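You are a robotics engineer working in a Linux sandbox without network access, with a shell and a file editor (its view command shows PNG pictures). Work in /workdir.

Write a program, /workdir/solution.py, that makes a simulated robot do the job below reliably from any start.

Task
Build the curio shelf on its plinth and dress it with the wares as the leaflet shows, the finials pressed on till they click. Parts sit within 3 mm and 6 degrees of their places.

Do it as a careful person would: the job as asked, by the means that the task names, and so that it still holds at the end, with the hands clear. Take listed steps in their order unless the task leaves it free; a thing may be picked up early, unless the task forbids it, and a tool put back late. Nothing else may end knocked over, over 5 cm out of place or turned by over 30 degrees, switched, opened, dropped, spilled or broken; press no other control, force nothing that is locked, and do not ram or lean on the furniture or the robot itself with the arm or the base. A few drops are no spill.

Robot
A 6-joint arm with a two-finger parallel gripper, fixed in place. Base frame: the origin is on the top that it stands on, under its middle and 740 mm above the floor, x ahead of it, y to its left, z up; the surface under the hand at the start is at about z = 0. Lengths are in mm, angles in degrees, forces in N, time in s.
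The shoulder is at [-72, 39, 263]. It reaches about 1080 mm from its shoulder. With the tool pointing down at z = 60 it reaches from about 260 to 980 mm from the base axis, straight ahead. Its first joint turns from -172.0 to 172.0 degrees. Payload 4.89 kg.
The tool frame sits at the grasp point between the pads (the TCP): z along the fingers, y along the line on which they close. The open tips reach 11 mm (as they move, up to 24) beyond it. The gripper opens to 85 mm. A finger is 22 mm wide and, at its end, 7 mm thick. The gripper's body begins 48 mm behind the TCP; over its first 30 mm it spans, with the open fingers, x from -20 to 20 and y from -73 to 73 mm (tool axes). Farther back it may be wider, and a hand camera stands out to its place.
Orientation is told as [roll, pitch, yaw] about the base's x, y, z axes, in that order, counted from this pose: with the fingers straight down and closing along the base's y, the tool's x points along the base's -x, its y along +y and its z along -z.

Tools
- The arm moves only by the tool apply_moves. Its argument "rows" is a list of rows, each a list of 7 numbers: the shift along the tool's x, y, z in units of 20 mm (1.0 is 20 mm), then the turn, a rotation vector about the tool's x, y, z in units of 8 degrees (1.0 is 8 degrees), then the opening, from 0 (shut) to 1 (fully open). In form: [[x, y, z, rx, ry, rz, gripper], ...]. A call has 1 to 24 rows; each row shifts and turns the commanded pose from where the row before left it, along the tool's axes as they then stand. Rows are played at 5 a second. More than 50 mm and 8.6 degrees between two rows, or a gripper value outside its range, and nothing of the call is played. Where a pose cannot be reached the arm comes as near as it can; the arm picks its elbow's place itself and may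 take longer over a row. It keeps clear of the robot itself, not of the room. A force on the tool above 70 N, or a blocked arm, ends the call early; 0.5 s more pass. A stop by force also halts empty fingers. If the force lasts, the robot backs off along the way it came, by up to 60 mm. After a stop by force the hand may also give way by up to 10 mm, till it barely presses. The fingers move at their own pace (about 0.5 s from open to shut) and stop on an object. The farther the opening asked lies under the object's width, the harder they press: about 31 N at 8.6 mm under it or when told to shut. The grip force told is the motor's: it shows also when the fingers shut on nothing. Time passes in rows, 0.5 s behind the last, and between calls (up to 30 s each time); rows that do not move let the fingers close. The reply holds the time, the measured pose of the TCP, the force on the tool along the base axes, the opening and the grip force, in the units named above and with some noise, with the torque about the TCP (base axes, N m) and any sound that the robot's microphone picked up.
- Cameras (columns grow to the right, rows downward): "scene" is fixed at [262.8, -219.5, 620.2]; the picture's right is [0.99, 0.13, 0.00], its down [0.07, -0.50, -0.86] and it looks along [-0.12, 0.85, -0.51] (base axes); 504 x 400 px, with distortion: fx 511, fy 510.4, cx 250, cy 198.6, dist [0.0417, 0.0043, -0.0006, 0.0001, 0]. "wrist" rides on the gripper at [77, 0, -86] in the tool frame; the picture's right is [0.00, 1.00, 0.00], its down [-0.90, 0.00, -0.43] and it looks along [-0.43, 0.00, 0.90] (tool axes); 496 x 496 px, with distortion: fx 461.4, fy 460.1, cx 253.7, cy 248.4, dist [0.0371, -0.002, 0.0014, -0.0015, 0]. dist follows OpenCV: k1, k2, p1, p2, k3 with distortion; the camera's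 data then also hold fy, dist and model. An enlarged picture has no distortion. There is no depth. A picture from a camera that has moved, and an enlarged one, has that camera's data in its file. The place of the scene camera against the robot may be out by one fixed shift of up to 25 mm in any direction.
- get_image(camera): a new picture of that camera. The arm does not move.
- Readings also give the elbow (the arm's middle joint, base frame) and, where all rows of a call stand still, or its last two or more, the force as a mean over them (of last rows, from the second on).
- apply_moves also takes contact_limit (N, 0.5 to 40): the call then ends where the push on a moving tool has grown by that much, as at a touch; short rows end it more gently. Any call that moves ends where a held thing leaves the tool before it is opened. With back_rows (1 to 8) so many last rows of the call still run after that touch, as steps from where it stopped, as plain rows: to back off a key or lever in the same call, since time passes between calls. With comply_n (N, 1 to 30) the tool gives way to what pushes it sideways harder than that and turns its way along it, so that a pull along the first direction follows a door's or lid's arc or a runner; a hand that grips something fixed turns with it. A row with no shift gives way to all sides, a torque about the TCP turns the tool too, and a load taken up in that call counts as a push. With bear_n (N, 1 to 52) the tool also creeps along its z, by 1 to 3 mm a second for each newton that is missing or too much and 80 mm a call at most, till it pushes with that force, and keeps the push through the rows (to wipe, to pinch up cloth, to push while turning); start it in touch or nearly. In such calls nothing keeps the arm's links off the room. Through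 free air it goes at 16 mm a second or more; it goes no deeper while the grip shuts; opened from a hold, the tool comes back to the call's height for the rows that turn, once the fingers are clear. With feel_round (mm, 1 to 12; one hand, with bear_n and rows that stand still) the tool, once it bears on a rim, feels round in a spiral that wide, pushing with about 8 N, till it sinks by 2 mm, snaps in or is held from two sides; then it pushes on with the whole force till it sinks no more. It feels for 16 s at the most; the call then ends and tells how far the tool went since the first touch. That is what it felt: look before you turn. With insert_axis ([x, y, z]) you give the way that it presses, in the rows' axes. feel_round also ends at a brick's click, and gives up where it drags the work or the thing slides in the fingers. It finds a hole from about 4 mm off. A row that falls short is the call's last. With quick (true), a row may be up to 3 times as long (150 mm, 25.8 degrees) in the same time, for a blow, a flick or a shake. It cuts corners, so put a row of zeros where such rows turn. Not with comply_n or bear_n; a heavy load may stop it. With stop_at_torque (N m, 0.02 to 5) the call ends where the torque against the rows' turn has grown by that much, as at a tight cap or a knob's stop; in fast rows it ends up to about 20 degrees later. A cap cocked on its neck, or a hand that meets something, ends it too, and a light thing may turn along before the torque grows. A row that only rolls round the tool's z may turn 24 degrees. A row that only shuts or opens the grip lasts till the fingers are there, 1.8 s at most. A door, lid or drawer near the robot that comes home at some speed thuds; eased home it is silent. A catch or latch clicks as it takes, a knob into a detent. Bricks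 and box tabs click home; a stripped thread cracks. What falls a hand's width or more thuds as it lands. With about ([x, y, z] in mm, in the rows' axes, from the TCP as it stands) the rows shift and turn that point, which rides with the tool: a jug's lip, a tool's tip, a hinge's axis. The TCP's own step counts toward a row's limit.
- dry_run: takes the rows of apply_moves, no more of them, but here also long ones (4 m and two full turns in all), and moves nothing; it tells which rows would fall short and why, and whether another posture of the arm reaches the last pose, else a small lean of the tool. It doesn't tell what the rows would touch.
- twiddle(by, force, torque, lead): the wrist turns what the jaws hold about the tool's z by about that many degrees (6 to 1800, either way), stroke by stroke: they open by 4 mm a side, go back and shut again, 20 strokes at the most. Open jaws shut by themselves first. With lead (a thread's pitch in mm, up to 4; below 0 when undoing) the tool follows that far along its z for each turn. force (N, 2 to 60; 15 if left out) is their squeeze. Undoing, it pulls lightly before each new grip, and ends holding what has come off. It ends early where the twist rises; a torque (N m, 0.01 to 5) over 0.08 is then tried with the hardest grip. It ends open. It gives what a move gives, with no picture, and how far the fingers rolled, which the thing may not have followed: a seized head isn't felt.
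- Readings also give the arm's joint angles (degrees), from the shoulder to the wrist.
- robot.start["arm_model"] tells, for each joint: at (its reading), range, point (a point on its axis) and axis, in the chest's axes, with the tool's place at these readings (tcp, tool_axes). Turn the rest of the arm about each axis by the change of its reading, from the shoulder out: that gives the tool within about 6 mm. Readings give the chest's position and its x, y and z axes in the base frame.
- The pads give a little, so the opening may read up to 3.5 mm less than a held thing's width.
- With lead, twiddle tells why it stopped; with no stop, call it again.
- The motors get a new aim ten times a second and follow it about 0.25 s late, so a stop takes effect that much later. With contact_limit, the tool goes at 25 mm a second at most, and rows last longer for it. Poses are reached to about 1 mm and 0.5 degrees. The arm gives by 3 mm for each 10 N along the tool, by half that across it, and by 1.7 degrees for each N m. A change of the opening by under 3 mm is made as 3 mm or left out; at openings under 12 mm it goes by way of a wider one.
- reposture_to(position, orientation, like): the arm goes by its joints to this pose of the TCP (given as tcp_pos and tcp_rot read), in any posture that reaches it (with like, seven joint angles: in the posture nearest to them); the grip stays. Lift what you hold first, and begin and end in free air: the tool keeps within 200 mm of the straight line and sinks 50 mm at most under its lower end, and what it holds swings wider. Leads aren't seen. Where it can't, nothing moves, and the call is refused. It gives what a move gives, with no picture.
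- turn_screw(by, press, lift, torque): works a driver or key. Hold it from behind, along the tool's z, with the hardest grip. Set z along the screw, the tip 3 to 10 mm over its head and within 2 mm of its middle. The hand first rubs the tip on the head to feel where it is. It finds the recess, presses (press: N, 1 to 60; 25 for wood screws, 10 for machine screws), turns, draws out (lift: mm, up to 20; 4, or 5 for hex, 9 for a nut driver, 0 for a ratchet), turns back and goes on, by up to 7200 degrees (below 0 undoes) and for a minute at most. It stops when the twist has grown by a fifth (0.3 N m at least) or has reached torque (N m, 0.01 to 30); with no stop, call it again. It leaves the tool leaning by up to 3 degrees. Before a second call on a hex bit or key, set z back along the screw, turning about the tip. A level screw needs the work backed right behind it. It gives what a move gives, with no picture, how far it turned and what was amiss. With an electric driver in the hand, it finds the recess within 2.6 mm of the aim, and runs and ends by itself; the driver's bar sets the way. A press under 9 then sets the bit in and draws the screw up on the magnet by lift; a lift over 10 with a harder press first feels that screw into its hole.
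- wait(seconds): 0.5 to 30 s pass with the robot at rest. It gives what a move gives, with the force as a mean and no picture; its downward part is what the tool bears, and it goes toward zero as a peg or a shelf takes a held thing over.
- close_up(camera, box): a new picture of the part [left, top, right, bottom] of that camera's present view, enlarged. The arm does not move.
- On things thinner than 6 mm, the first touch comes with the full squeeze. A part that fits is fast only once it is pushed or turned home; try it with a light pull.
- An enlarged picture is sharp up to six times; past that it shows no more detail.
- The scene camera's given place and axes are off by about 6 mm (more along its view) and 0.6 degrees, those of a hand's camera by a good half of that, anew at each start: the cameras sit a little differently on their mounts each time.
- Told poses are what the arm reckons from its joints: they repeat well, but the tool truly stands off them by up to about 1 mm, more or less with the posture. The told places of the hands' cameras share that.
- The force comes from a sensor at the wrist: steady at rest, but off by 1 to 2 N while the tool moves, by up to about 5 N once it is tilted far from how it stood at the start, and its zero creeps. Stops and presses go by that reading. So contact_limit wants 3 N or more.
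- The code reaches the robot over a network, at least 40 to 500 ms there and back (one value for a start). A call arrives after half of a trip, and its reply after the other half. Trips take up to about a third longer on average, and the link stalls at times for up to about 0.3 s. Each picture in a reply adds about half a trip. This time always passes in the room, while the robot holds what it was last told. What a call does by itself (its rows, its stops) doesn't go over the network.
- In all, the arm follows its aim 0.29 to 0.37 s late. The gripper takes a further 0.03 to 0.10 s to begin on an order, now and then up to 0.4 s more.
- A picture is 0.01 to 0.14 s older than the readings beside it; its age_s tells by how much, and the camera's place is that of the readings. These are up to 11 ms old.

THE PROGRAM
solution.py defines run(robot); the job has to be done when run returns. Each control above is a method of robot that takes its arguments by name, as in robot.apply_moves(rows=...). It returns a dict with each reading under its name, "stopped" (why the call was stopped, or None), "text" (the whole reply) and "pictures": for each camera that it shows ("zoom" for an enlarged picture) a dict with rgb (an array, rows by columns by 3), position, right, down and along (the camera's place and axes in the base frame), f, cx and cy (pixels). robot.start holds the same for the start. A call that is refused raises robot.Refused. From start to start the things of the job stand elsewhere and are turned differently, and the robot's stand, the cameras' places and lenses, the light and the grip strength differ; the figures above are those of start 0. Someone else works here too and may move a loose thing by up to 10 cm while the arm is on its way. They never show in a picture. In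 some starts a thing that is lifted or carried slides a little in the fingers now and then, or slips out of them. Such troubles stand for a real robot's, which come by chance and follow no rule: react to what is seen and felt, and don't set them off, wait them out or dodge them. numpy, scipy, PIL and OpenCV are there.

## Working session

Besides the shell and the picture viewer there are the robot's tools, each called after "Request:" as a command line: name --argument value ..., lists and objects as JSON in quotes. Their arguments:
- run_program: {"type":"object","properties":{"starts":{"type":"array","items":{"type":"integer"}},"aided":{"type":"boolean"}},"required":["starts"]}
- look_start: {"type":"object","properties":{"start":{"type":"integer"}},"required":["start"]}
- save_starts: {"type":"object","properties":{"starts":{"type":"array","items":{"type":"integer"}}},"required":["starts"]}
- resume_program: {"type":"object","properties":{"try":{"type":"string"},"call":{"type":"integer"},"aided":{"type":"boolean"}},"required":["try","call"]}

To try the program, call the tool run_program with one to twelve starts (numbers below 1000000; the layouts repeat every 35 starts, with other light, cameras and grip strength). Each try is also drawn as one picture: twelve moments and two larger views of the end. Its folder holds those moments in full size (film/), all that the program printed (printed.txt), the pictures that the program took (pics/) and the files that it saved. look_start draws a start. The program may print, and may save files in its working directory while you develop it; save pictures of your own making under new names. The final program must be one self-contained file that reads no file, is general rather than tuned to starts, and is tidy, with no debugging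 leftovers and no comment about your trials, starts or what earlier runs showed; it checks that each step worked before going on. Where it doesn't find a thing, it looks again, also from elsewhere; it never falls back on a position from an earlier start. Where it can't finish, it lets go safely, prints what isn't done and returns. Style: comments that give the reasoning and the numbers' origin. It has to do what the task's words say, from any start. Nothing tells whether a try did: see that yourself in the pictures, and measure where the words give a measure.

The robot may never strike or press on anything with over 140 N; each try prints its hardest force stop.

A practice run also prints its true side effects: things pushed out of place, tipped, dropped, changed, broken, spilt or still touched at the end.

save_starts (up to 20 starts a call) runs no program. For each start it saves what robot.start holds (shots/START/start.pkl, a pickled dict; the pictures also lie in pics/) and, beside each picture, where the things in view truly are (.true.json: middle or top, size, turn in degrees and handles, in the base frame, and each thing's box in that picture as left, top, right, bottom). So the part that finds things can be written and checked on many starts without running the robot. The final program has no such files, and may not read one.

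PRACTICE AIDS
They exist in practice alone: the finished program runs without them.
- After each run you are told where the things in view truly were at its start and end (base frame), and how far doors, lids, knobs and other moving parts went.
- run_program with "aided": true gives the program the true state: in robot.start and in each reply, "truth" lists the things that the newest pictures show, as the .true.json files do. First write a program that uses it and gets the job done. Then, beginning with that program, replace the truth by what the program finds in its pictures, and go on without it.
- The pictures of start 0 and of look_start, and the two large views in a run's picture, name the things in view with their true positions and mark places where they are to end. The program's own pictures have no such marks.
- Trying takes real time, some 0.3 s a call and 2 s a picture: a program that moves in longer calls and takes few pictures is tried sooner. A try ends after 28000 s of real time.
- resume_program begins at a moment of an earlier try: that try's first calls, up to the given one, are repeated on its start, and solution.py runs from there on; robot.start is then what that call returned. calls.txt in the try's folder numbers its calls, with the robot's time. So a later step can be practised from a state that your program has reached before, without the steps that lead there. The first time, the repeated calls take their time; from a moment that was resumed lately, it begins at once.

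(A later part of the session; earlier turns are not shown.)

```bash
cd /workdir/dev; cat b_vision.py
```

```text
# ------------------------------------------------------------------------------------------------
# Pictures
# ------------------------------------------------------------------------------------------------

# The hand camera in the tool frame; its axes are the picture's right, its down and its view.
MOUNT = pose((76.8, 0, -86.1), np.array([[0, 1, 0], [-0.9028, 0, -0.43], [-0.43, 0, 0.9028]]).T)
PICTURE, FOCAL = 496, 461       # its size and focal length in pixels


def ramp(value, zero, one):
    return np.clip((value - zero) / (one - zero), 0, 1)


def finger_reach(gap):
    """How far the tips stand beyond the TCP: they swing on 57 mm links, from 24 to 11 mm."""
    return 24 - 57.15 + np.sqrt(57.15 ** 2 - (gap / 2 - 6) ** 2)


def finger_solids(gap):
    """Pad, its backing and the links of either finger, in the tool frame."""
    tip, y = finger_reach(gap), gap / 2
    one = [block((-11, 11), (y, y + 7.5), (tip - 38, tip)),
           block((-8, 8), (y + 7, y + 14), (tip - 42, tip - 6)),
           np.vstack([block((-20, 20), (y - 1, y + 30), (tip - 38, tip - 55)),
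                      block((-20, 20), (5, 70), (-80,))])]
    return one + [solid * (1, -1, 1) for solid in one]


class View:
    """A hand camera picture without distortion, with the colours of the kit marked in it."""

    def __init__(self, picture, gap, optics):
        self.optics = optics
        f = picture["f"]
        self.K = np.array([[f, 0, picture["cx"]], [0, picture.get("fy", f), picture["cy"]],
                           [0, 0, 1]])
        u, _, vt = np.linalg.svd(np.array([picture[k] for k in ("right", "down", "along")]).T)
        self.told = pose(picture["position"], u @ vt)
        self.tool = self.told @ inverse(MOUNT)
        rgb = np.asarray(picture["rgb"], np.float32)
        self.size = rgb.shape[1::-1]
        self.usable = np.ones(rgb.shape[:2], np.float32)
        if "dist" in picture:
            maps = cv2.initUndistortRectifyMap(self.K, np.asarray(picture["dist"], float), None,
                                               self.K, self.size, cv2.CV_32FC1)
            rgb = cv2.remap(rgb, *maps, cv2.INTER_CUBIC, borderMode=cv2.BORDER_REPLICATE)
            self.usable = cv2.remap(self.usable, *maps, cv2.INTER_NEAREST)
        self.rgb = np.clip(rgb, 0, 255).astype(np.uint8)
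        self.fingers = self.silhouette([carry(self.tool, s) for s in finger_solids(gap)])
        # Until the mount is calibrated the fingers may show up to 5 mm off.
        margin = int(f / 110 * (1.5 if optics.calibrated else 5))
        self.usable *= 1 - cv2.dilate(self.fingers, np.ones((2 * margin + 1,) * 2, np.uint8))
        self._cache = {}

    @property
    def camera(self):
        return self.told @ self.optics.mount_error

    def project(self, points, camera=None):
        """Pixels and depths of points in the base frame."""
        local = carry(inverse(self.camera if camera is None else camera), points)
        depth = np.maximum(local[:, 2], 1.0)
        return (local[:, :2] / depth[:, None]) * np.diag(self.K)[:2] + self.K[:2, 2], depth

    def silhouette(self, solids):
        mask = np.zeros(self.size[::-1], np.uint8)
        for solid in solids:
            pixels, depth = self.project(solid)
            if (depth > 5).sum() > 2:
                outline = cv2.convexHull(np.round(pixels[depth > 5] * 8).astype(np.int32))
                cv2.fillConvexPoly(mask, outline, 1, shift=3)
        return mask

    def apart_from(self, things):
        """1 for the pixels that show none of these (shape, pose) pairs, else 0."""
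        covered = self.silhouette([carry(T, s) for shape, T in things for s in shape.solids])
        return 1 - cv2.dilate(covered, np.ones((5, 5), np.uint8))

    @staticmethod
    def sample(image, pixels):
        p = np.asarray(pixels, np.float32).reshape(len(pixels), -1, 2)
        values = cv2.remap(image, p[..., 0], p[..., 1], cv2.INTER_LINEAR)
        return values.reshape(pixels.shape[:-1] + image.shape[2:])

    def level(self, image, z, corner, cell, cells):
        """The image as it lies on the level plane at z, on a grid of cells from a corner."""
        plane = np.array([[cell, 0, corner[0]], [0, cell, corner[1]], [0, 0, z], [0, 0, 1]])
        H = self.K @ (inverse(self.camera) @ plane)[:3]
        ahead = np.add.outer(H[2, 1] * np.arange(cells), H[2, 0] * np.arange(cells)) + H[2, 2] > 0
        flags = cv2.INTER_LINEAR | cv2.WARP_INVERSE_MAP
        return cv2.warpPerspective(image, H, (cells, cells), flags=flags) * ahead

    def chroma(self):
        """log(R/G), log(G/B) and log G. The 8 counts added keep grain in the dark from showing."""
        logs = np.log(cv2.GaussianBlur(self.rgb.astype(np.float32), (0, 0), 0.9) + 8)
        return logs[..., 0] - logs[..., 1], logs[..., 1] - logs[..., 2], logs[..., 1]

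    def shading(self):
        """The picture on a square-root scale, where edges in light and in shade count alike."""
        return cv2.GaussianBlur(np.sqrt(self.rgb.astype(np.float32) + 4), (0, 0), 0.7)

    def mask(self, colour):
        """How well each pixel matches a colour, from 0 to 1."""
        if not self._cache:
            red, yellow, light = self.chroma()
            # The table takes out the colour cast: it stands (0.14, 0.27) off grey, at hue 62.
            red, yellow = red - self.optics.table[0] + 0.14, yellow - self.optics.table[1] + 0.27
            hue, strength = np.degrees(np.arctan2(yellow, red)), np.hypot(red, yellow)
            redder = red - 0.14 - 0.35 * (yellow - 0.27)
            table = (ramp(np.abs(redder), 0.10, 0.05) * ramp(yellow, 0.08, 0.15)
                     * ramp(yellow, 0.62, 0.5))
            sure = table > 0.9
            bright = light - (np.median(light[sure]) if sure.sum() > 3000 else np.log(160))
            masks = dict(
                table=table * ramp(bright, -1.2, -0.9),
                wood=ramp(redder, 0.05, 0.12) * ramp(hue, 2, 9) * ramp(hue, 60, 52),
                red=ramp(np.abs(hue), 18, 11) * ramp(strength, 0.1, 0.25),
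                blue=ramp(np.abs(hue + 115), 50, 35) * ramp(strength, 0.08, 0.16),
                celadon=ramp(np.abs((hue - 150 + 180) % 360 - 180), 55, 40)
                * ramp(strength, 0.07, 0.14),
                white=ramp(strength, 0.15, 0.09) * ramp(bright, -0.9, -0.6),
                brass=ramp(np.abs(hue - 76), 18, 12) * ramp(strength, 0.48, 0.62),
                dark=ramp(bright, -0.55, -0.75) * ramp(strength, 0.22, 0.15))
            # Printed paper is white with marks all over it; walls are white too, but plain.
            marks = ramp(cv2.blur(light, (9, 9)) - light, 0.05, 0.12) * self.usable
            masks["print"] = (ramp(cv2.GaussianBlur(marks, (0, 0), 14), 0.03, 0.07) * (1 - table)
                              * ramp(cv2.GaussianBlur(masks["white"], (0, 0), 14), 0.25, 0.4))
            self._cache = {k: (m * 255).astype(np.uint8) for k, m in masks.items()}
        return self._cache[colour].astype(np.float32) / 255 * self.usable


class Optics:
    """What is learnt about the hand camera in a run: its mount's error and the table's colour."""

    def __init__(self):
        self.mount_error = np.eye(4)
        self.calibrated = False
        self.table = (0.14, 0.29)

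    def learn_table(self, views):
        """The table is the commonest light, yellowish colour."""
        red, yellow, light = np.concatenate(
            [np.array(v.chroma())[:, ::4, ::4].reshape(3, -1) for v in views], axis=1)
        near = (np.abs(red - 0.15) < 0.14) & (np.abs(yellow - 0.42) < 0.27) & (light > np.log(80))
        if near.any():
            self.table = (float(np.median(red[near])), float(np.median(yellow[near])))


# ------------------------------------------------------------------------------------------------
# Fitting shapes to pictures
# ------------------------------------------------------------------------------------------------

# support: the share of the visible edges that the pictures show where the model has them;
# fill: the share of the body that has its colour; seen: the length of visible edge, in mm.
Fit = namedtuple("Fit", "pose support fill seen")

EDGE_CONTRAST = 0.22    # least step of the shading per pixel; grain and wood figure stay under it


def visible_edges(view, shape, T, others):
    """Indices of the shape's edge points that show in the view, and which are on its outline."""
    eye = carry(inverse(T), view.camera[:3, 3])
    to_eye = unit(eye - shape.point)
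    facing1, facing2 = (to_eye * shape.face1).sum(1), (to_eye * shape.face2).sum(1)
    outline = (facing1 > 0) != (facing2 > 0)
    inner = (shape.kind != SMOOTH) & (np.minimum(facing1, facing2) > 0.04)
    index = np.flatnonzero(outline | inner)
    if len(index):
        index = index[view.sample(view.usable, view.project(carry(T, shape.point[index]))[0]) > 0.99]
    if len(index):
        index = index[~shape.hides(shape.point[index], eye, -0.2)]
    for other, U in others:
        if len(index):
            eye = carry(inverse(U), view.camera[:3, 3])
            points = carry(inverse(U) @ T, shape.point[index])
            # Started 1.5 mm towards the eye, a ray doesn't count what the part merely touches.
            index = index[~other.hides(points + 1.5 * unit(eye - points), eye, 0.2)]
    return index, outline[index]


class EdgeSearch:
    """The steps of shading found across each of a shape's visible edges in one view."""

    def __init__(self, view, shape, T, others, reach):
        self.view = view
        index, outline = visible_edges(view, shape, T, others)
        self.points = shape.point[index]
        if not len(index):
            return
        self.pixels, depth = view.project(carry(T, self.points))
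        step = view.project(carry(T, self.points + shape.step[index]))[0] - self.pixels
        inward = view.project(carry(T, self.points + shape.inward[index]))[0] - self.pixels
        self.scale = view.K[0, 0] / depth                                   # pixels per mm
        self.length = np.linalg.norm(step, axis=1) / self.scale
        along = unit(step)
        self.normals = along[:, ::-1] * (1, -1)
        self.normals *= np.where((self.normals * inward).sum(1) > 0, -1, 1)[:, None]

        half = int(np.clip(reach * np.median(self.scale), 3, 60)) + 3
        self.offsets = np.arange(-half, half + 1.0)
        lines = self.pixels[:, None] + self.offsets[:, None] * self.normals[:, None]
        shading = view.shading()
        profile = sum(view.sample(shading, lines + k * along[:, None]) for k in (-1.5, 0, 1.5)) / 3
        change = np.linalg.norm(np.gradient(profile, axis=1), axis=2)
        # The part's side of an edge can't be table, nor can the other side of a crease. Glaze
        # mirrors the table at a grazing angle, so the test is made 2 mm in.
        table, inset = view.mask("table"), np.maximum(2 * self.scale, 2)[:, None] * self.normals
        change_ok = 1 - view.sample(table, lines - inset[:, None])
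        crease = ~outline & (shape.kind[index] == CREASE)
        change_ok[crease] *= 1 - view.sample(table, lines + inset[:, None] / 2)[crease]
        before, after = np.roll(change, 1, axis=1), np.roll(change, -1, axis=1)
        peak = (change >= before) & (change > after) & (change > EDGE_CONTRAST) & (change_ok > 0.3)
        peak &= view.sample(view.usable, lines) > 0.99
        peak[:, :2] = peak[:, -2:] = False
        self.strength = peak * np.sqrt(np.minimum(change, 2.0)) * change_ok
        self.places = self.offsets + 0.5 * (before - after) / np.minimum(
            before - 2 * change + after, -1e-6) * peak

    def misses(self, T, camera=None):
        """How many pixels each step lies from the model's edge at pose T."""
        moved = self.view.project(carry(T, self.points), camera)[0] - self.pixels
        return self.places - (moved * self.normals).sum(1)[:, None]

    def best(self, T, spread):
        """For each edge point the likeliest step within about spread mm: its place and weight."""
        width = np.maximum(spread * self.scale, 0.8)[:, None]
        likely = self.strength / (1 + (self.misses(T) / width) ** 2) ** 2
        rows, pick = np.arange(len(likely)), likely.argmax(1)
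        weight = likely[rows, pick] * self.length / np.maximum(width[:, 0], 1) ** 2
        return self.places[rows, pick], weight

    def residuals(self, T, places, camera=None):
        moved = self.view.project(carry(T, self.points), camera)[0] - self.pixels
        return (moved * self.normals).sum(1) - places

    def supported(self, T):
        """The length of edge with a step within 0.6 mm (1.3 pixels at least) of it."""
        close = np.abs(self.misses(T)) < np.maximum(0.6 * self.scale, 1.3)[:, None]
        return self.length[(close & (self.strength > 0)).any(1)].sum()


def linearised(function, count):
    """The value and the derivatives, at zero, of a function of count numbers."""
    now = function(np.zeros(count))
    return now, np.column_stack([(function(0.01 * e) - now) / 0.01 for e in np.eye(count)])


def newton_step(residuals, count):
    now, jacobian = linearised(residuals, count)
    return -np.linalg.lstsq(jacobian, now, rcond=None)[0]


def coarse_fit(searches, start, whiten, reach):
    """The pose that lays the most edge on steps of shading, from a grid round start.

    A plain descent would settle on whatever edges lie nearest, such as those of a slot behind.
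    """
    rates = [linearised(lambda change: s.residuals(nudged(start, change), 0), 6)[1] for s in searches]
    in_mm = np.vstack([r / s.scale[:, None] for r, s in zip(rates, searches)])
    # The grid runs along the three changes that the freedom allows and the pictures show most.
    shown, ways = eigh(in_mm.T @ in_mm / len(in_mm), whiten.T @ whiten)
    shown, ways = np.sqrt(np.maximum(shown[3:], 1e-9)), ways[:, 3:]
    spacing = max(0.5, reach / 13, 0.7 / max(np.median(s.scale) for s in searches))
    counts = (np.minimum(2.5 * shown, 0.8 * reach) / spacing).astype(int)
    grid = np.array(list(itertools.product(*(range(-n, n + 1) for n in counts)))) * spacing / shown
    score = -1.5 * (grid ** 2).sum(1)
    for s, rate in zip(searches, rates):
        every = slice(None, None, len(rate) // 150 + 1)
        width = np.maximum(1.2 * spacing * s.scale[every], 1.2)[:, None, None]
        near = np.exp(-0.5 * ((s.places[every, None] - s.offsets[:, None]) / width) ** 2)
        evidence = (near * np.minimum(s.strength[every, None], 0.8)).max(2)
        evidence *= s.length[every, None] * every.step
        columns = np.clip((grid @ (rate[every] @ ways).T - s.offsets[0]).round(), 0, len(s.offsets) - 1)
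        score += evidence[np.arange(len(evidence)), columns.astype(int)].sum(1)
    return nudged(start, ways @ grid[score.argmax()]), spacing


def search_edges(views, shape, T, others, reach):
    searches = [EdgeSearch(view, shape, T, others, reach) for view in views]
    return [s for s in searches if len(s.points)]


def colour_fill(views, shape, T, others=()):
    """The share of the shape's body, as far as it is in sight, that has its colour."""
    right = total = 0.0
    points = carry(T, shape.core)
    for view in views:
        pixels = view.project(points)[0]
        seen = view.sample(view.usable, pixels)
        for other, U in others:
            seen *= ~other.hides(carry(inverse(U), points), carry(inverse(U), view.camera[:3, 3]), 0)
        right += view.sample(view.mask(shape.colour), pixels) @ seen
        total += seen.sum()
    return right / max(total, 1)


def fit(views, shape, start, freedom, others=(), reach=4.0):
    """Fits the shape's edges to the views, from a pose that is up to reach mm off.

    freedom tells how far the pose may stray from start along and about its own axes, as six
    standard deviations or as a 6 x 6 matrix that whitens the change. others are (shape, pose)
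    pairs that may hide it.
    """
    whiten = np.diag(1 / np.asarray(freedom, float)) if np.ndim(freedom) == 1 else freedom
    searches = search_edges(views, shape, start, others, 1.2 * reach)
    if not searches:
        return Fit(start, 0.0, 0.0, 0.0)
    T, spacing = coarse_fit(searches, start, whiten, reach)
    for spreads in ([2 * spacing, 1.3 * spacing], [0.5, 0.3, 0.2]):
        searches = search_edges(views, shape, T, others, 1.5 * spreads[0] + 0.5)
        if not searches:
            return Fit(start, 0.0, 0.0, 0.0)
        for spread in np.repeat(spreads, 2):
            picks = [s.best(T, spread) for s in searches]

            def residuals(change):
                U = nudged(T, change)
                # Neighbouring points err together, so 10 mm of edge count as one measurement.
                edges = [s.residuals(U, places) * np.sqrt(weight / 10)
                         for s, (places, weight) in zip(searches, picks)]
                return np.concatenate(edges + [whiten @ difference(start, U)])
            T = nudged(T, newton_step(residuals, 6))
    seen = sum(s.length.sum() for s in searches)
    support = sum(s.supported(T) for s in searches) / max(seen, 1)
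    dbgfit(views,shape,start,whiten,others,reach,T)
    return Fit(T, support, colour_fill(views, shape, T, others), seen)


def on_level(T, height=0.5, lean=0.15, slide=50, spin=30):
    """The freedom of a thing that rests on a level top: it may only slide and turn about z."""
    freedom = np.array([slide, slide, height, lean, lean, spin])
    return np.diag(1 / freedom) @ np.kron(np.eye(2), T[:3, :3])


def in_fingers(grip, slide):
    """The freedom of a held part: it can slide and turn in the pads' plane, and hardly otherwise."""
    R, p = grip[:3, :3], grip[:3, 3]
    to_tool = np.block([[R, np.radians(np.cross(p, R.T).T)], [np.zeros((3, 3)), R]])
    return np.diag(1 / np.array([slide, 0.8, slide, 0.8, 1.3 * slide, 0.8])) @ to_tool


def track(view, shape, T, freedom, others, rivals=()):
    """Fits a shape that should be at pose T; freedom(slide) tells how it may have moved.

    Some changes hardly show, such as the distance of a cup seen from above. So a large one is
    believed only if it fits clearly better than a small one. rivals are poses still farther off.
    """
    best = fit([view], shape, T, freedom(1), others, 2.5)
    for starts, enough in (([T], 0.88), (rivals, 0.78)):
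        if len(starts) and best.support < enough:
            far = max((fit([view], shape, U, freedom(6), others, 10) for U in starts),
                      key=lambda found: found.support * min(found.seen, best.seen / 2))
            best = far if far.support > best.support + 0.1 else best
    return best


def calibrate(optics, views, shape, T, others):
    """Finds the error of the camera's mount, and the pose of a shape that all the views show."""
    poses = [fit([view], shape, T, on_level(T, 3, 0.3), others, 7.0).pose for view in views]
    searches = [(s, s.best(U, 0.3)) for view, U in zip(views, poses)
                for s in search_edges([view], shape, U, others, 1.0)]
    start = flat(T)
    for spread in (None, None, None, 1.0, 0.6, 0.4, 0.3):
        if spread:
            searches = [(s, s.best(T, spread)) for s, _ in searches]

        def residuals(change):
            U, error = nudged(T, change[:6]), nudged(optics.mount_error, change[6:])
            edges = [s.residuals(U, places, s.view.told @ error) * np.sqrt(weight / 10)
                     for s, (places, weight) in searches]
            # The mount is said to be off by some 3.5 mm and 0.35 degrees.
            mount = difference(np.eye(4), error) / (3, 3, 3, 0.3, 0.3, 0.3)
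            return np.concatenate(edges + [mount, on_level(start, 0.3, 0.05) @ difference(start, U)])
        change = newton_step(residuals, 12)
        T, optics.mount_error = nudged(T, change[:6]), nudged(optics.mount_error, change[6:])
    optics.calibrated = True
    return T


def candidates(views, shape, rest, centre, radius, count, yaws, others):
    """Likely poses within radius of centre, for a shape that rests as in the pose rest.

    Three level slices of the shape are slid over maps of where the views have its colour at
    those heights; its colour in a band round a slice counts against a place.
    """
    cell = 2.0 if shape.radius < 200 else 5.0
    corners = carry(rest, shape.corners)
    reach = int((np.hypot(*corners[:, :2].T).max() + 10) / cell) + 1
    cells = 2 * (int(radius / cell) + reach) + 1
    corner = np.asarray(centre[:2]) - cell * (cells // 2)
    grid = np.mgrid[-reach:reach + 1, -reach:reach + 1][::-1].reshape(2, -1).T * cell
    low, high = corners[:, 2].min(), min(corners[:, 2].max(), 90 + rest[2, 3])
    masks = [np.array([v.mask(shape.colour), v.mask("table"), v.usable]) * v.apart_from(others)
             for v in views]
    layers = []
    for z in low + (high - low) * np.array([0.2, 0.5, 0.8]):
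        own, table, seen = sum(np.array([v.level(m, z, corner, cell, cells) for m in three])
                               for v, three in zip(views, masks))
        # Table seen through a place rules it out; another colour may only stand before it.
        occupied = own / (own + 3 * table + 0.4 * np.maximum(seen - own - table, 0) + 0.02)
        points = carry(inverse(rest), np.column_stack([grid, np.full(len(grid), z)]))
        inside = (shape.depth(points) > 0).reshape(2 * reach + 1, -1)
        if inside.any():
            away = distance_transform_edt(~inside) * cell
            band = (away > cell) & (away < 5 + 2 * cell)
            layers.append((occupied.astype(np.float32), inside, band))
    inside_area, band_area = (sum(layer[k].sum() for layer in layers) for k in (1, 2))
    best, best_yaw = -1.0, 0.0
    for yaw in yaws:
        spin = cv2.getRotationMatrix2D((reach, reach), -float(yaw), 1)
        score = 0
        for occupied, inside, band in layers:
            kernel = (inside / inside_area - 0.7 * band / band_area).astype(np.float32)
            score += cv2.matchTemplate(occupied, cv2.warpAffine(kernel, spin, kernel.shape),
                                       cv2.TM_CCORR)
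        best_yaw, best = np.where(score > best, yaw, best_yaw), np.maximum(score, best)
    found = []
    while len(found) < count and best.max() > 0.25:
        row, column = np.unravel_index(best.argmax(), best.shape)
        x, y = corner + cell * (np.array([column, row]) + reach)
        found.append(shift(x, y, 0) @ turn(Z, best_yaw[row, column]) @ rest)
        cv2.circle(best, (int(column), int(row)), int(max(12, 0.4 * shape.radius) / cell), -1, -1)
    return found
```

```bash
cd /workdir/dev; cat c_arm.py
```

```text
# ------------------------------------------------------------------------------------------------
# The arm: reach, clearance, routes and moves
# ------------------------------------------------------------------------------------------------

# Link sizes as robot.start["arm_model"] gives them.
WAIST = np.array([60.0, 0, 263])        # on the first joint's axis, at the shoulder's height
UPPER_ARM, FOREARM, WRIST_LINK, SIDE_STEP, HAND = 425, 392, 100, 134, 242
FULL_STRETCH = 811                      # shoulder to the forearm's end with the elbow bent by 14
POST = np.array([-82, -142, 598])       # the top of a post on the robot's stand
STAND = Shape("dark", [block((-180, 180), (-200, 200), (0, 125))])     # with the 20 mm it keeps off
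FULL_GAP = 85


def hand_pose(position, yaw, lean=0.0):
    """Fingers down, the camera facing along yaw. A lean below 0 tips the fingers that way too."""
    return pose(position) @ turn(Z, yaw) @ turn(Y, lean) @ pose(axes=np.diag([-1.0, 1, -1]))


def raised(T, height):
    return shift(0, 0, height) @ T


def arm_axes(waist, pitch):
    """Unit vectors: outward, to the arm's left, and along the short wrist link."""
    out = np.array([np.cos(waist), np.sin(waist), 0])
    return out, np.array([-out[1], out[0], 0]), out * np.cos(pitch) - Z * np.sin(pitch)


def posture(T):
    """Waist angle, wrist's reach, TCP height, and the wrist's pitch, swing and roll (radians).

    Blending these gives moves that swing round the robot and never wind the last joint past its end.
    """
    x, z = T[:3, 0], T[:3, 2]
    wrist = T[:3, 3] - HAND * z - WAIST
    waist = np.arctan2(wrist[1], wrist[0]) - np.arcsin(min(1, SIDE_STEP / np.hypot(*wrist[:2])))
    out, left, _ = arm_axes(waist, 0)
    link = unit(np.cross(z, left))
    return np.array([waist, wrist @ out, T[2, 3], np.arctan2(-link[2], link @ out),
                     np.arccos(z @ left), np.arctan2(np.cross(x, link) @ z, -link @ x)])


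def from_posture(u):
    """The pose for a posture, drawn in as far as the arm's length demands."""
    waist, reach, height, pitch, swing, roll = u
    out, left, link = arm_axes(waist, pitch)
    z = left * np.cos(swing) + np.cross(left, link) * np.sin(swing)
    x = -link * np.cos(roll) - np.cross(z, link) * np.sin(roll)
    rise = height - HAND * z[2] - WRIST_LINK * link[2] - WAIST[2]
    reach = min(reach, np.sqrt(max(FULL_STRETCH ** 2 - rise ** 2, 0)) + WRIST_LINK * link @ out)
    position = WAIST + reach * out + SIDE_STEP * left + HAND * z
    return pose((*position[:2], height), np.column_stack([x, np.cross(z, x), z]))


def arm_spheres(T):
    """Rows of centre and radius that cover the arm up to the gripper; None if T is out of reach."""
    waist, reach, _, pitch, swing, roll = posture(T)
    out, left, link = arm_axes(waist, pitch)
    wrist = T[:3, 3] - HAND * T[:3, 2]
    end = wrist - WRIST_LINK * link - SIDE_STEP * left
    stretch = np.linalg.norm(end - WAIST)
    if not (165 < stretch < FULL_STRETCH + 1 and (end - WAIST) @ out > 60
            and abs(roll) < np.radians(168) and np.sin(swing) > 0.3):
        return None
    lift = np.arctan2(end[2] - WAIST[2], (end - WAIST) @ out) + np.arccos(
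        (stretch ** 2 + UPPER_ARM ** 2 - FOREARM ** 2) / (2 * stretch * UPPER_ARM))
    elbow = WAIST + UPPER_ARM * (out * np.cos(lift) + Z * np.sin(lift))
    upper_arm = np.linspace(WAIST, elbow, 8) + 138 * left
    forearm = np.linspace(elbow, end, 12) + 7 * left
    # The arm refuses to bring its forearm nearer to the post, or its hand nearer to the post or
    # to its own links, than dry runs tell here.
    post = np.linspace(POST * (1, 1, 0), POST, 16)
    hand = carry(T, [(0, 0, 0), (0, 0, -HAND), (0, 0, -120), (80, 0, -100)])
    if (cdist(forearm, post).min() < 102 or cdist(hand, post).min() < 105
            or cdist(hand, upper_arm).min() < 150 or cdist(hand, forearm).min() < 85):
        return None
    corner = end + SIDE_STEP * left
    links = [(upper_arm[3:], 65), (forearm, 52),
             (np.linspace(end - 20 * left, corner, 5), 50),
             (np.linspace(corner - 25 * link, wrist, 4), 50),
             (np.linspace(wrist - 25 * T[:3, 2], wrist + 110 * T[:3, 2], 5), 47)]
    return np.vstack([np.column_stack([centres, np.full(len(centres), radius)])
                      for centres, radius in links])


@functools.cache
def hand_skin(gap):
    """Points all over the gripper, in the tool frame; closest together on the fingertips."""
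    rest = [block((-20, 20), (-38, 38), (-48, -80)), turned((38, -76), (38, -140)),
            block((60, 102), (-17, 17), (-77, -128)),       # the camera,
            block((30, 70), (-17, 17), (-100, -135)),       # its bracket
            block((-57, -35), (-17, 17), (-82, -135))]      # and the gripper's plug
    solids = finger_solids(gap) + rest
    return np.vstack([surface_points(s, 4 if s[:, 2].max() > 0 else 9) for s in solids])


def clearance(points, things):
    """The least distance of points (or spheres, with a radius added) to (shape, pose) pairs."""
    radii = points[:, 3] if points.shape[1] > 3 else np.zeros(len(points))
    least = 40.0
    for shape, T in things:
        local = carry(inverse(T), points[:, :3])
        near = np.maximum(shape.low - local, local - shape.high).max(1) < radii + least
        if near.any():
            least = min(least, (-shape.depth(local[near]) - radii[near]).min())
    return least


def hand_clearance(poses, gap, things, load=np.zeros((0, 3))):
    """The least room for arm, hand and a load's points at these poses; -inf if out of reach."""
    spheres = [arm_spheres(T) for T in poses]
    if any(s is None for s in spheres):
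        return -np.inf
    skin = np.vstack([hand_skin(round(gap)), load])
    # The arm's outline is known less well than the hand's, so it keeps 8 mm more.
    return min(clearance(np.vstack(spheres) + (0, 0, 0, 8), things),
               clearance(np.vstack([carry(T, skin) for T in poses]), things))


def line(A, B, step, turn_step=7.0):
    """Poses from A (left out) straight to B, at most step mm and turn_step degrees apart."""
    change = difference(A, B)
    count = int(max(np.linalg.norm(change[:3]) / step, np.linalg.norm(change[3:]) / turn_step)) + 1
    return [nudged(A, change * (i + 1) / count) for i in range(count)]


def sweep(A, B, step):
    """Like line, but blending the postures."""
    a, b = posture(A), posture(B)
    count = 1
    while True:
        poses = [from_posture(u) for u in np.linspace(a, b, count + 1)]
        changes = np.array([difference(P, Q) for P, Q in zip(poses, poses[1:])])
        excess = max(np.linalg.norm(changes[:, :3], axis=1).max() / step,
                     np.linalg.norm(changes[:, 3:], axis=1).max() / 8.2)
        if excess <= 1:
            return poses[1:]
        count = int(count * excess) + 1


def ways_up(T):
    """Ways to rise from T, for each mm of height: plumb, along the fingers, outward and inward."""
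    out = unit((T[:3, 3] - WAIST) * (1, 1, 0))
    return Z, -T[:3, 2] / max(-T[2, 2], 0.5), Z + 0.6 * out, Z - 0.6 * out


def routes(start, goal, room, room_aloft):
    """Yields the upper corners of clear ways up from start, across and down to goal, plainest first.

    room tells the least room along a list of poses. Each way is as low as leaves 18 mm across.
    """
    ends = start, goal
    needed = [min(room([T]), 7) - 1 for T in ends]
    for choice in sorted(itertools.product(range(4), repeat=2), key=sum):
        for height in min(start[2, 3], goal[2, 3]) + np.arange(0, 450, 25):
            tops = [from_posture(posture(shift(*max(0, height - T[2, 3]) * ways_up(T)[i]) @ T))
                    for T, i in zip(ends, choice)]
            if room_aloft(sweep(*tops, 14)) > 18:
                if all(room(line(T, top, 12)) > least for T, top, least in zip(ends, tops, needed)):
                    yield tops
                break


class Arm:
    """Moves the hand and takes pictures. aim is the commanded pose, tool the measured one."""

    def __init__(self, robot):
        self.robot, self.optics = robot, Optics()
        self.opening, self.offset, self.clicks = FULL_GAP, np.zeros(3), 0
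        self.note(robot.start)
        # The TCP readings and the hand camera's told place differ by a small fixed shift.
        self.offset = self.look().tool[:3, 3] - self.tool[:3, 3]
        self.note(robot.start)
        self.aim = self.tool

    def note(self, reply):
        roll, pitch, yaw = reply["tcp_rot"]
        self.tool = (pose(reply["tcp_pos"] + self.offset) @ turn(Z, yaw) @ turn(Y, pitch)
                     @ turn(X, roll) @ hand_pose((0, 0, 0), 0))
        self.gap, self.text = reply["finger_gap"], reply["text"]
        self.force = np.array(reply.get("mean force", reply["ft_force"]))
        self.clicks += "snap" in str(reply.get("heard"))

    def rows(self, poses):
        changes = [difference(A, B) for A, B in zip([self.aim] + poses, poses)]
        return [[*map(float, c / (20, 20, 20, 8, 8, 8)), float(self.opening / FULL_GAP)]
                for c in changes]

    def reaches(self, poses):
        """Whether the arm can go straight from one of these poses to the next, by a dry run."""
        try:
            return "fall short" not in self.robot.dry_run(rows=self.rows(poses))["text"]
        except self.robot.Refused:      # too long to be tried at once; the move itself will tell
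            return True

    def play(self, poses, **options):
        """Goes through the poses, a row each. Returns why it stopped short, or None."""
        for first in range(0, len(poses), 24):
            chunk = poses[first:first + 24]
            reply = self.robot.apply_moves(rows=self.rows(chunk), **options)
            self.note(reply)
            stop = reply["stopped"] or ("out of reach" if "out of reach" in self.text else None)
            self.aim = self.tool if stop else chunk[-1]
            if stop:
                return stop
        # Rows are relative, so small errors in the aim would add up. In free air the hand rests
        # within 0.7 mm of the true aim: move the reckoning halfway there.
        if np.linalg.norm(self.force) < 3:
            self.aim = nudged(self.aim, 0.5 * difference(self.aim, self.tool))
        return None

    def set_fingers(self, opening):
        self.opening = float(np.clip(opening, 0, FULL_GAP))
        return self.play([self.aim] * 3)

    def look(self, shape=None, T=None):
        """A hand camera picture; enlarged round a shape at pose T, if that is small in it."""
        reply = None
        if shape is not None:
            local = carry(inverse(self.tool @ MOUNT) @ T, shape.corners)
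            pixels = local[:, :2] / np.maximum(local[:, 2:], 20) * FOCAL + PICTURE / 2
            low, high = np.clip([pixels.min(0), pixels.max(0)], 0, PICTURE)
            # Keep 15 mm of the surroundings in the picture; past 4 times there is no more to gain.
            half = max((high - low).max() / 2 + 15 * FOCAL / max(local[:, 2].mean(), 20), PICTURE / 8)
            if half < 0.42 * PICTURE:
                x, y = np.clip((low + high) / 2, half, PICTURE - half)
                box = [int(v) for v in (x - half, y - half, x + half, y + half)]
                reply = self.robot.close_up(camera="wrist", box=box)["pictures"]["zoom"]
        if reply is None:
            reply = self.robot.get_image(camera="wrist")["pictures"]["wrist"]
        return View(reply, self.gap, self.optics)


def look_pose(point, yaw, distance, lean=0.0):
    """The hand's pose that has point in the middle of the picture, at that distance."""
    T = hand_pose((0, 0, 0), yaw, lean)
    return pose(point - carry(T @ MOUNT, distance * Z)) @ T
```

```bash
cd /workdir/dev; cat d_world.py
```

```text
# ------------------------------------------------------------------------------------------------
# The kit, and finding it on the table
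# ------------------------------------------------------------------------------------------------

class Trouble(Exception):
    """A step can't go on as planned."""


class Part:
    """A part of the kit: where it is (None while unknown), and its place in the plinth's frame."""

    def __init__(self, name, shape, x=0, z=0):
        self.name, self.shape, self.place = name, shape, shift(x, 0, z)
        self.pose = self.last_seen = None
        self.stand = None       # an upright's place in the rack
        self.done = False

    def lose(self):
        self.last_seen, self.pose, self.done = carry(self.pose, self.shape.middle), None, False


def leaflet_steps():
    """The parts in the leaflet's order; x runs to the right as one faces the name plate."""
    return [Part("left medium upright", MEDIUM, -120, 22),
            Part("middle medium upright", MEDIUM, 0, 22),
            Part("tallest upright", TALLEST, 120, 22),
            Part("red cup", RED_CUP, -60, 22 - RECESS_DEPTH),
            Part("vase", VASE, 62, 22 - RECESS_DEPTH),
            Part("long board", LONG_BOARD, -48, 82),
            Part("tall upright", TALL, -92, 92),
            Part("white cup", WHITE_CUP, -44, 92 - RECESS_DEPTH),
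            Part("lower short upright", SHORT, 24, 92),
            Part("short board", SHORT_BOARD, 73, 132),
            Part("upper short upright", SHORT, 52, 142),
            Part("blue cup", BLUE_CUP, 88, 142 - RECESS_DEPTH),
            Part("top board", TOP_BOARD, -20, 182),
            Part("left finial", FINIAL, -20 - PIN_X, 192),
            Part("right finial", FINIAL, -20 + PIN_X, 192),
            Part("teapot", TEAPOT, -20, 192 - RECESS_DEPTH),
            Part("lid", LID, -20, 192 - RECESS_DEPTH + LID_SEAT)]


GOOD_MERIT = 0.38
SAG = 12        # about as far as a part may slide down between the pads at once


def merit(found):
    """One number for a fit. True ones reach 0.6 to 0.95; look-alikes mostly stay under 0.45."""
    return found.support * min(1, found.fill / 0.75) * min(1, found.seen / 40)


def both_ways(shape, T):
    """T, and T turned end for end: a rough outline says little about which way round a thing lies."""
    middle = pose(carry(T, shape.middle))
    return [T] if is_spun(shape, T) else [T, middle @ turn(Z, 180) @ inverse(middle) @ T]


def rival_poses(shape, T):
    """Poses that a distant picture can't tell from T."""
    if shape is TEAPOT:
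        return [T @ turn(Z, yaw) for yaw in range(0, 360, 24)]
    return both_ways(shape, T)


def search(views, shape, rest, centre, radius, others, count=4):
    """Fits of a shape that rests on the table within radius of centre, the best first."""
    yaws = [0] if is_spun(shape, rest) else np.arange(0, 360, np.clip(500 / shape.radius, 3, 30))
    # The leaflet hides all behind it, so only its foot marks its place clearly.
    probe = LEAFLET_FOOT if shape is LEAFLET else shape
    fits = [fit(views, shape, U, on_level(U, 0.3, 0.1), others, 5 + shape.radius / 20)
            for T in candidates(views, probe, rest, centre, radius, count, yaws, others)
            for U in both_ways(probe, T)]
    fits.sort(key=merit, reverse=True)
    middles = [carry(f.pose, shape.middle) for f in fits]
    return [f for i, f in enumerate(fits)
            if all(np.linalg.norm(middles[i] - m) > 12 for m in middles[:i])]


class Clutter:
    """Whatever else stands about, as a map of cells that are taken up to one height."""

    CELL, CORNER, CELLS = 5, np.array([-1300, -1300]), 520

    def __init__(self, taken, height):
        self.away = distance_transform_edt(~taken) * self.CELL if taken.any() else taken + 1e3
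        self.low, self.high = np.r_[self.CORNER, 0], np.r_[-self.CORNER, height]

    def depth(self, points):
        cells = ((points[:, :2] - self.CORNER) / self.CELL).round().astype(int)
        column, row = np.clip(cells, 0, self.CELLS - 1).T
        return -np.maximum(self.away[row, column], points[:, 2] - self.high[2])

    @classmethod
    def level(cls, views, images, z):
        return sum(view.level(image, z, cls.CORNER, cls.CELL, cls.CELLS)
                   for view, image in zip(views, images))

    @classmethod
    def table_outline(cls, views):
        """The corners of the rectangle round the table top."""
        table = cls.level(views, [v.mask("table") for v in views], 0) > 0.6
        table = cv2.morphologyEx(table.astype(np.uint8), cv2.MORPH_OPEN, np.ones((7, 7)))
        outline = max(cv2.findContours(table, cv2.RETR_EXTERNAL, cv2.CHAIN_APPROX_SIMPLE)[0],
                      key=cv2.contourArea)
        return cv2.boxPoints(cv2.minAreaRect(outline)) * cls.CELL + cls.CORNER

    @classmethod
    def mapped(cls, views, known, outline):
        """Maps of unknown things. A cell is free from the height at which table shows through it."""
        unknown = [v.usable * v.apart_from(known) for v in views]
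        table = [v.mask("table") * u for v, u in zip(views, unknown)]
        on_table = cv2.fillConvexPoly(np.zeros((cls.CELLS,) * 2, np.uint8),
                                      ((outline - cls.CORNER) / cls.CELL).astype(np.int32), 1)
        taken = (cls.level(views, unknown, 0) > 0.9) & (cv2.erode(on_table, np.ones((7, 7))) > 0)
        maps = []
        for z, height in ((0, 35), (30, 70), (65, 110)):
            taken &= cls.level(views, table, z) < 0.4
            taken = cv2.morphologyEx(taken.astype(np.uint8), cv2.MORPH_OPEN, np.ones((3, 3))) > 0
            maps.append((cls(taken, height), np.eye(4)))
        return maps


def walls(outline):
    """The robot stands at a free corner of the table; walls run along the edges far from it."""
    wall = Shape("white", [block((10, 300), (-1500, 1500), (0, 1500))])
    for a, b in zip(outline, np.roll(outline, -1, axis=0)):
        foot = a - unit(b - a) * (a @ unit(b - a))
        if np.linalg.norm(foot) > 550:
            yield wall, shift(*foot, 0) @ turn(Z, heading(foot))


class Bench:
    """What is known of the table, and the moves and looks that keep it up to date."""

    def __init__(self, arm):
        self.arm, self.parts = arm, leaflet_steps()
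        self.plinth = Part("plinth", PLINTH)
        self.rack = Part("rack", RACK)
        self.leaflet = Part("leaflet", LEAFLET)
        self.fixed, self.clutter, self.outline = [(STAND, np.eye(4))], [], None
        self.held = self.grip = None        # the part in the hand, and its pose in the tool frame
        # The scene camera is aimed at the work.
        scene = arm.robot.start["pictures"]["scene"]
        eye, along = np.array(scene["position"]), np.array(scene["along"])
        self.bearing = heading(eye - along * eye[2] / along[2] - WAIST)

    def things(self, *without):
        if self.held:
            self.held.pose = self.arm.tool @ self.grip
        everything = [self.plinth, self.rack, self.leaflet] + self.parts
        return [(p.shape, p.pose) for p in everything if p.pose is not None and p not in without]

    def obstacles(self, *without):
        return self.things(self.held, *without) + self.fixed + self.clutter

    def loose(self):
        """The parts that lie on the table."""
        return [p for p in self.parts if p.pose is not None and p is not self.held
                and carry(p.pose, p.shape.corners)[:, 2].min() < 4]

    # ---- Getting about

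    def room(self, poses, more=()):
        """The least room for the hand as it is now, with its load, at these poses."""
        load = carry(self.grip, self.held.shape.skin) if self.held else np.zeros((0, 3))
        return hand_clearance(poses, self.arm.gap, self.obstacles() + list(more), load)

    def sight(self, part, T, tool):
        """The share of the part at pose T that other things leave in sight of the hand's camera."""
        points, eye = carry(T, part.shape.core[:40]), (tool @ MOUNT)[:3, 3]
        hidden = [shape.hides(carry(inverse(U), points), carry(inverse(U), eye), 0)
                  for shape, U in self.things(part)]
        return 1 - np.any(hidden, axis=0).mean()

    def way_to(self, goal, then=()):
        """A clear path to goal, from where the arm can go on to the poses then; or None."""
        # Any loose part may have been moved since it was seen, so cross above the tallest of them.
        tallest = max((p.shape.high[2] for p in self.loose() if p.shape not in UPRIGHTS), default=10)
        sheet = Shape("dark", [block((-2e3, 2e3), (-2e3, 2e3), (-50, tallest - 8))]), np.eye(4)
        start, step = self.arm.aim, 30 if self.held else 45
        def room_aloft(poses):
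            """A load may sag in the fingers on the way."""
            sagged = [raised(T, -SAG) for T in poses[::2]] if self.held else []
            return self.room(poses + sagged, [sheet])
        for A, B in routes(start, goal, self.room, room_aloft):
            across = sweep(A, B, step)
            if self.arm.reaches([A, *across[::-(len(across) // 8 + 1)][::-1], goal, *then]):
                # The arm lags by a third of a second: a still row stops it cutting a corner.
                legs = line(start, A, step), across, line(B, goal, step)
                return [T for leg in legs for T in leg + leg[-1:]]
            dbg('dry run fails')
        return None

    def follow(self, path, **options):
        """Plays a path and returns why it stopped short, or None. A lost load is a Trouble."""
        gap = self.arm.gap
        stop = self.arm.play(path, **options)
        if stop: dbg('stop',stop[:90],self.arm.tool[:3,3],self.arm.force,self.arm.gap)
        if self.held and (self.arm.gap < gap - 4 or stop and "left" in stop):
            dbg('DROP',self.held.name,stop,self.arm.gap,(self.arm.tool@self.grip)[:3,3])
            part, self.held = self.held, None
            part.pose = self.arm.tool @ self.grip
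            part.lose()
            raise Trouble(f"the {part.name} slipped out of the fingers")
        return stop

    def move(self, goal, step, **options):
        """Goes straight to goal, in rows of step mm, and settles there."""
        return self.follow(line(self.arm.aim, goal, step) + [goal], **options)

    def travel(self, goal, then=()):
        path = self.way_to(goal, then)
        if path is None:
            raise Trouble("there is no clear way for the arm")
        if self.follow(path):
            raise Trouble("the arm was stopped on its way")

    def face(self, point, distance, yaws=(0, 35, -35, 70, -70, 110, -110, 150, -150)):
        """Aims the camera at point, from the first of these directions (0 is outward) that is free."""
        outward = heading(point - WAIST)
        for further, lean, yaw in itertools.product((0, 80), (0, -15, 15, -30, 30), yaws):
            T = look_pose(point, outward + yaw, distance + further, lean)
            if self.room([T]) > 20:
                path = self.way_to(T)
                if path and not self.follow(path):
                    return True
        return False

    # ---- Finding things

    def sweep_views(self, offsets, rings):
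        """Pictures from high up, at these bearings from the work's, on (radius, lean) rings."""
        views = []
        for radius, lean in rings:
            # Right of -92 degrees the stand's post is in the forearm's way.
            bearings = np.unique(np.maximum(self.bearing + np.array(offsets), -92))
            if heading(self.arm.aim[:3, 3] - WAIST) > bearings.mean():
                bearings = bearings[::-1]
            for bearing in bearings:
                spot = carry(pose((*WAIST[:2], 430)) @ turn(Z, bearing), radius * X)
                T = hand_pose(spot, bearing, lean)
                path = self.way_to(T) if self.room([T]) > 20 else None
                if path and not self.follow(path):
                    views.append(self.arm.look())
        return views

    def first_sweep(self):
        return self.sweep_views((-50, -25, 0, 25, 50), ((500, 0), (430, 22)))

    def second_sweep(self):
        return self.sweep_views((-62, -37, -12, 12, 37, 62), ((680, 8), (480, 12)))

    def inspect(self, part, T):
        """Takes a close picture of what seems to be the part at pose T, and fits it there."""
        if not self.face(carry(T, part.shape.middle), 220 + 0.5 * part.shape.radius):
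            return Fit(T, 0.0, 0.0, 0.0)
        view = self.arm.look(part.shape, T)
        return max((fit([view], part.shape, U, on_level(U), self.things(part), 6)
                    for U in rival_poses(part.shape, T)), key=merit)

    def find(self, part, views, centre=None, radius=750, ways=None):
        """Looks for the part in the views, lying in so many ways. A close picture has to agree."""
        if centre is None:
            centre = carry(pose(WAIST) @ turn(Z, self.bearing), 600 * X)
        fits = [f for rest in rests(part.shape)[:ways]
                for f in search(views, part.shape, rest, centre, radius, self.things(part))]
        for found in sorted(fits, key=merit, reverse=True)[:3]:
            if merit(found) > 0.35:
                close = self.inspect(part, found.pose)
                dbg('find',part.name,found.pose[:2,3].round(),merit(found),'close',close.pose[:3,3],heading(close.pose[:3,0]),*close[1:])
                if merit(close) > GOOD_MERIT:
                    part.pose = close.pose
                    return True
        return False

    def find_again(self, part):
        """Looks for a lost part round where it was last seen, from two sides, then all over."""
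        if part.last_seen is not None:
            centre, views = part.last_seen * (1, 1, 0), []
            for yaws in ((0, 35, -35, 70, -70), (110, -110, 150, -150, 70, -70)):
                if self.face(centre, 430, yaws):
                    views.append(self.arm.look())
                    if self.find(part, views, centre, 220):
                        return
        views = []
        for sweep_table in (self.first_sweep, self.second_sweep):
            views += sweep_table()
            if self.find(part, views):
                return
        raise Trouble(f"the {part.name} is not to be seen")

    def find_kit(self, views):
        """Finds what hasn't been found yet, the large things first: they then mask the pictures."""
        centre = carry(pose(WAIST) @ turn(Z, self.bearing), 600 * X)
        for thing, shape in ((self.plinth, PLINTH), (self.leaflet, LEAFLET), (self.rack, FULL_RACK)):
            if thing.pose is None:
                fits = search(views, shape, np.eye(4), centre, 750, self.things(), 6)
                dbg('find',shape.colour,[round(float(merit(f)),2) for f in fits[:3]])
                if not fits or merit(fits[0]) < 0.42:
                    return False
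                thing.pose = fits[0].pose
        if not self.arm.optics.calibrated:
            self.fill_rack()
            self.study_plinth()
            for thing, shape in ((self.leaflet, LEAFLET), (self.rack, FULL_RACK)):
                T = flat(thing.pose)
                thing.pose = fit(views, shape, T, on_level(T, 0.1, 0.03), (), 8).pose
            self.fill_rack()
        for part in sorted(self.parts, key=lambda p: -p.shape.radius):
            if part.pose is None:
                self.find(part, views, ways=1)
        return all(p.pose is not None for p in self.parts)

    def fill_rack(self):
        uprights = [p for p in self.parts if p.shape in UPRIGHTS]
        for shape, T in zip(RACK_ORDER, RACK_PLACES):
            part = next(p for p in uprights if p.shape is shape)
            part.pose = part.stand = self.rack.pose @ T
            uprights.remove(part)

    def survey(self):
        """The first look round: the table and its walls, the kit, and what else stands there."""
        arm = self.arm
        # An arm that starts beyond the post has to swing clear of it before it draws in.
        start = posture(arm.aim)
        if start[0] < np.radians(-105):
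            arm.play(sweep(arm.aim, from_posture(np.r_[np.radians(-100), start[1:]]), 45))
        views = self.first_sweep()
        arm.optics.learn_table(views)
        self.outline = Clutter.table_outline(views)
        self.fixed += walls(self.outline)
        dbg('table',self.outline.round().tolist(),[T[:2,3].round().tolist() for s,T in self.fixed[1:]])
        if not self.find_kit(views):
            views += self.second_sweep()
            self.find_kit(views)
        if not arm.optics.calibrated:
            raise Trouble("the plinth, the rack or the leaflet is not to be seen")
        self.clutter = Clutter.mapped(views, self.things(), self.outline)

    def study_plinth(self):
        """Looks at the plinth from all sides, to calibrate the camera and find the name plate."""
        T = self.plinth.pose
        along = heading(T[:3, 0]) - heading(T[:3, 3] - WAIST)
        yaws = sorted((along + k * 90 + 180) % 360 - 180 for k in range(4))
        views = [self.arm.look() for yaw, distance in zip(yaws, (300, 230, 300, 230))
                 if self.face(carry(T, 22 * Z), distance, (yaw, yaw + 20, yaw - 20))]
        T = calibrate(self.arm.optics, views, PLINTH, T, self.things(self.plinth))

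        def plate(U):
            """How much less red the pictures are where the plate would be: it is brass."""
            points = carry(U, NAME_PLATE)
            shown = [1 - v.sample(v.mask("wood"), v.project(points)[0]).mean() for v in views
                     if carry(inverse(U), v.camera[:3, 3])[1] < -90]
            return np.mean(shown) if shown else 0.5
        dbg('mount',difference(np.eye(4),self.arm.optics.mount_error),'plate',plate(T),plate(T@turn(Z,180)),len(views),'offset',self.arm.offset)
        T = max(T, T @ turn(Z, 180), key=plate)
        self.plinth.pose = fit(views, PLINTH, T, on_level(T), self.things(self.plinth), 2).pose

    def free_spots(self, part):
        """Bare places in easy reach where the part could be put down: roomy ones near it first."""
        scored, obstacles = [], self.obstacles(part)
        for bearing, radius in itertools.product(range(-60, 61, 4), range(380, 760, 30)):
            spot = carry(pose((*WAIST[:2], 0)) @ turn(Z, max(self.bearing + bearing, -80)), radius * X)
            edge = cv2.pointPolygonTest(self.outline.astype(np.float32), spot[:2].tolist(), True)
            # Past 120 mm round the part even a leaning hand has no use for more room.
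            room = min(edge, 80 + clearance(np.array([[*spot[:2], 5, 80 + part.shape.radius]]), obstacles))
            if room > 25 and edge > part.shape.radius + 40:
                scored.append((0.05 * np.linalg.norm(spot - part.pose[:3, 3]) - room, spot))
        spots = []
        for _, spot in sorted(scored, key=lambda pair: pair[0]):
            if all(np.linalg.norm(spot - other) > 80 for other in spots):
                spots.append(spot)
        return spots[:5]
```

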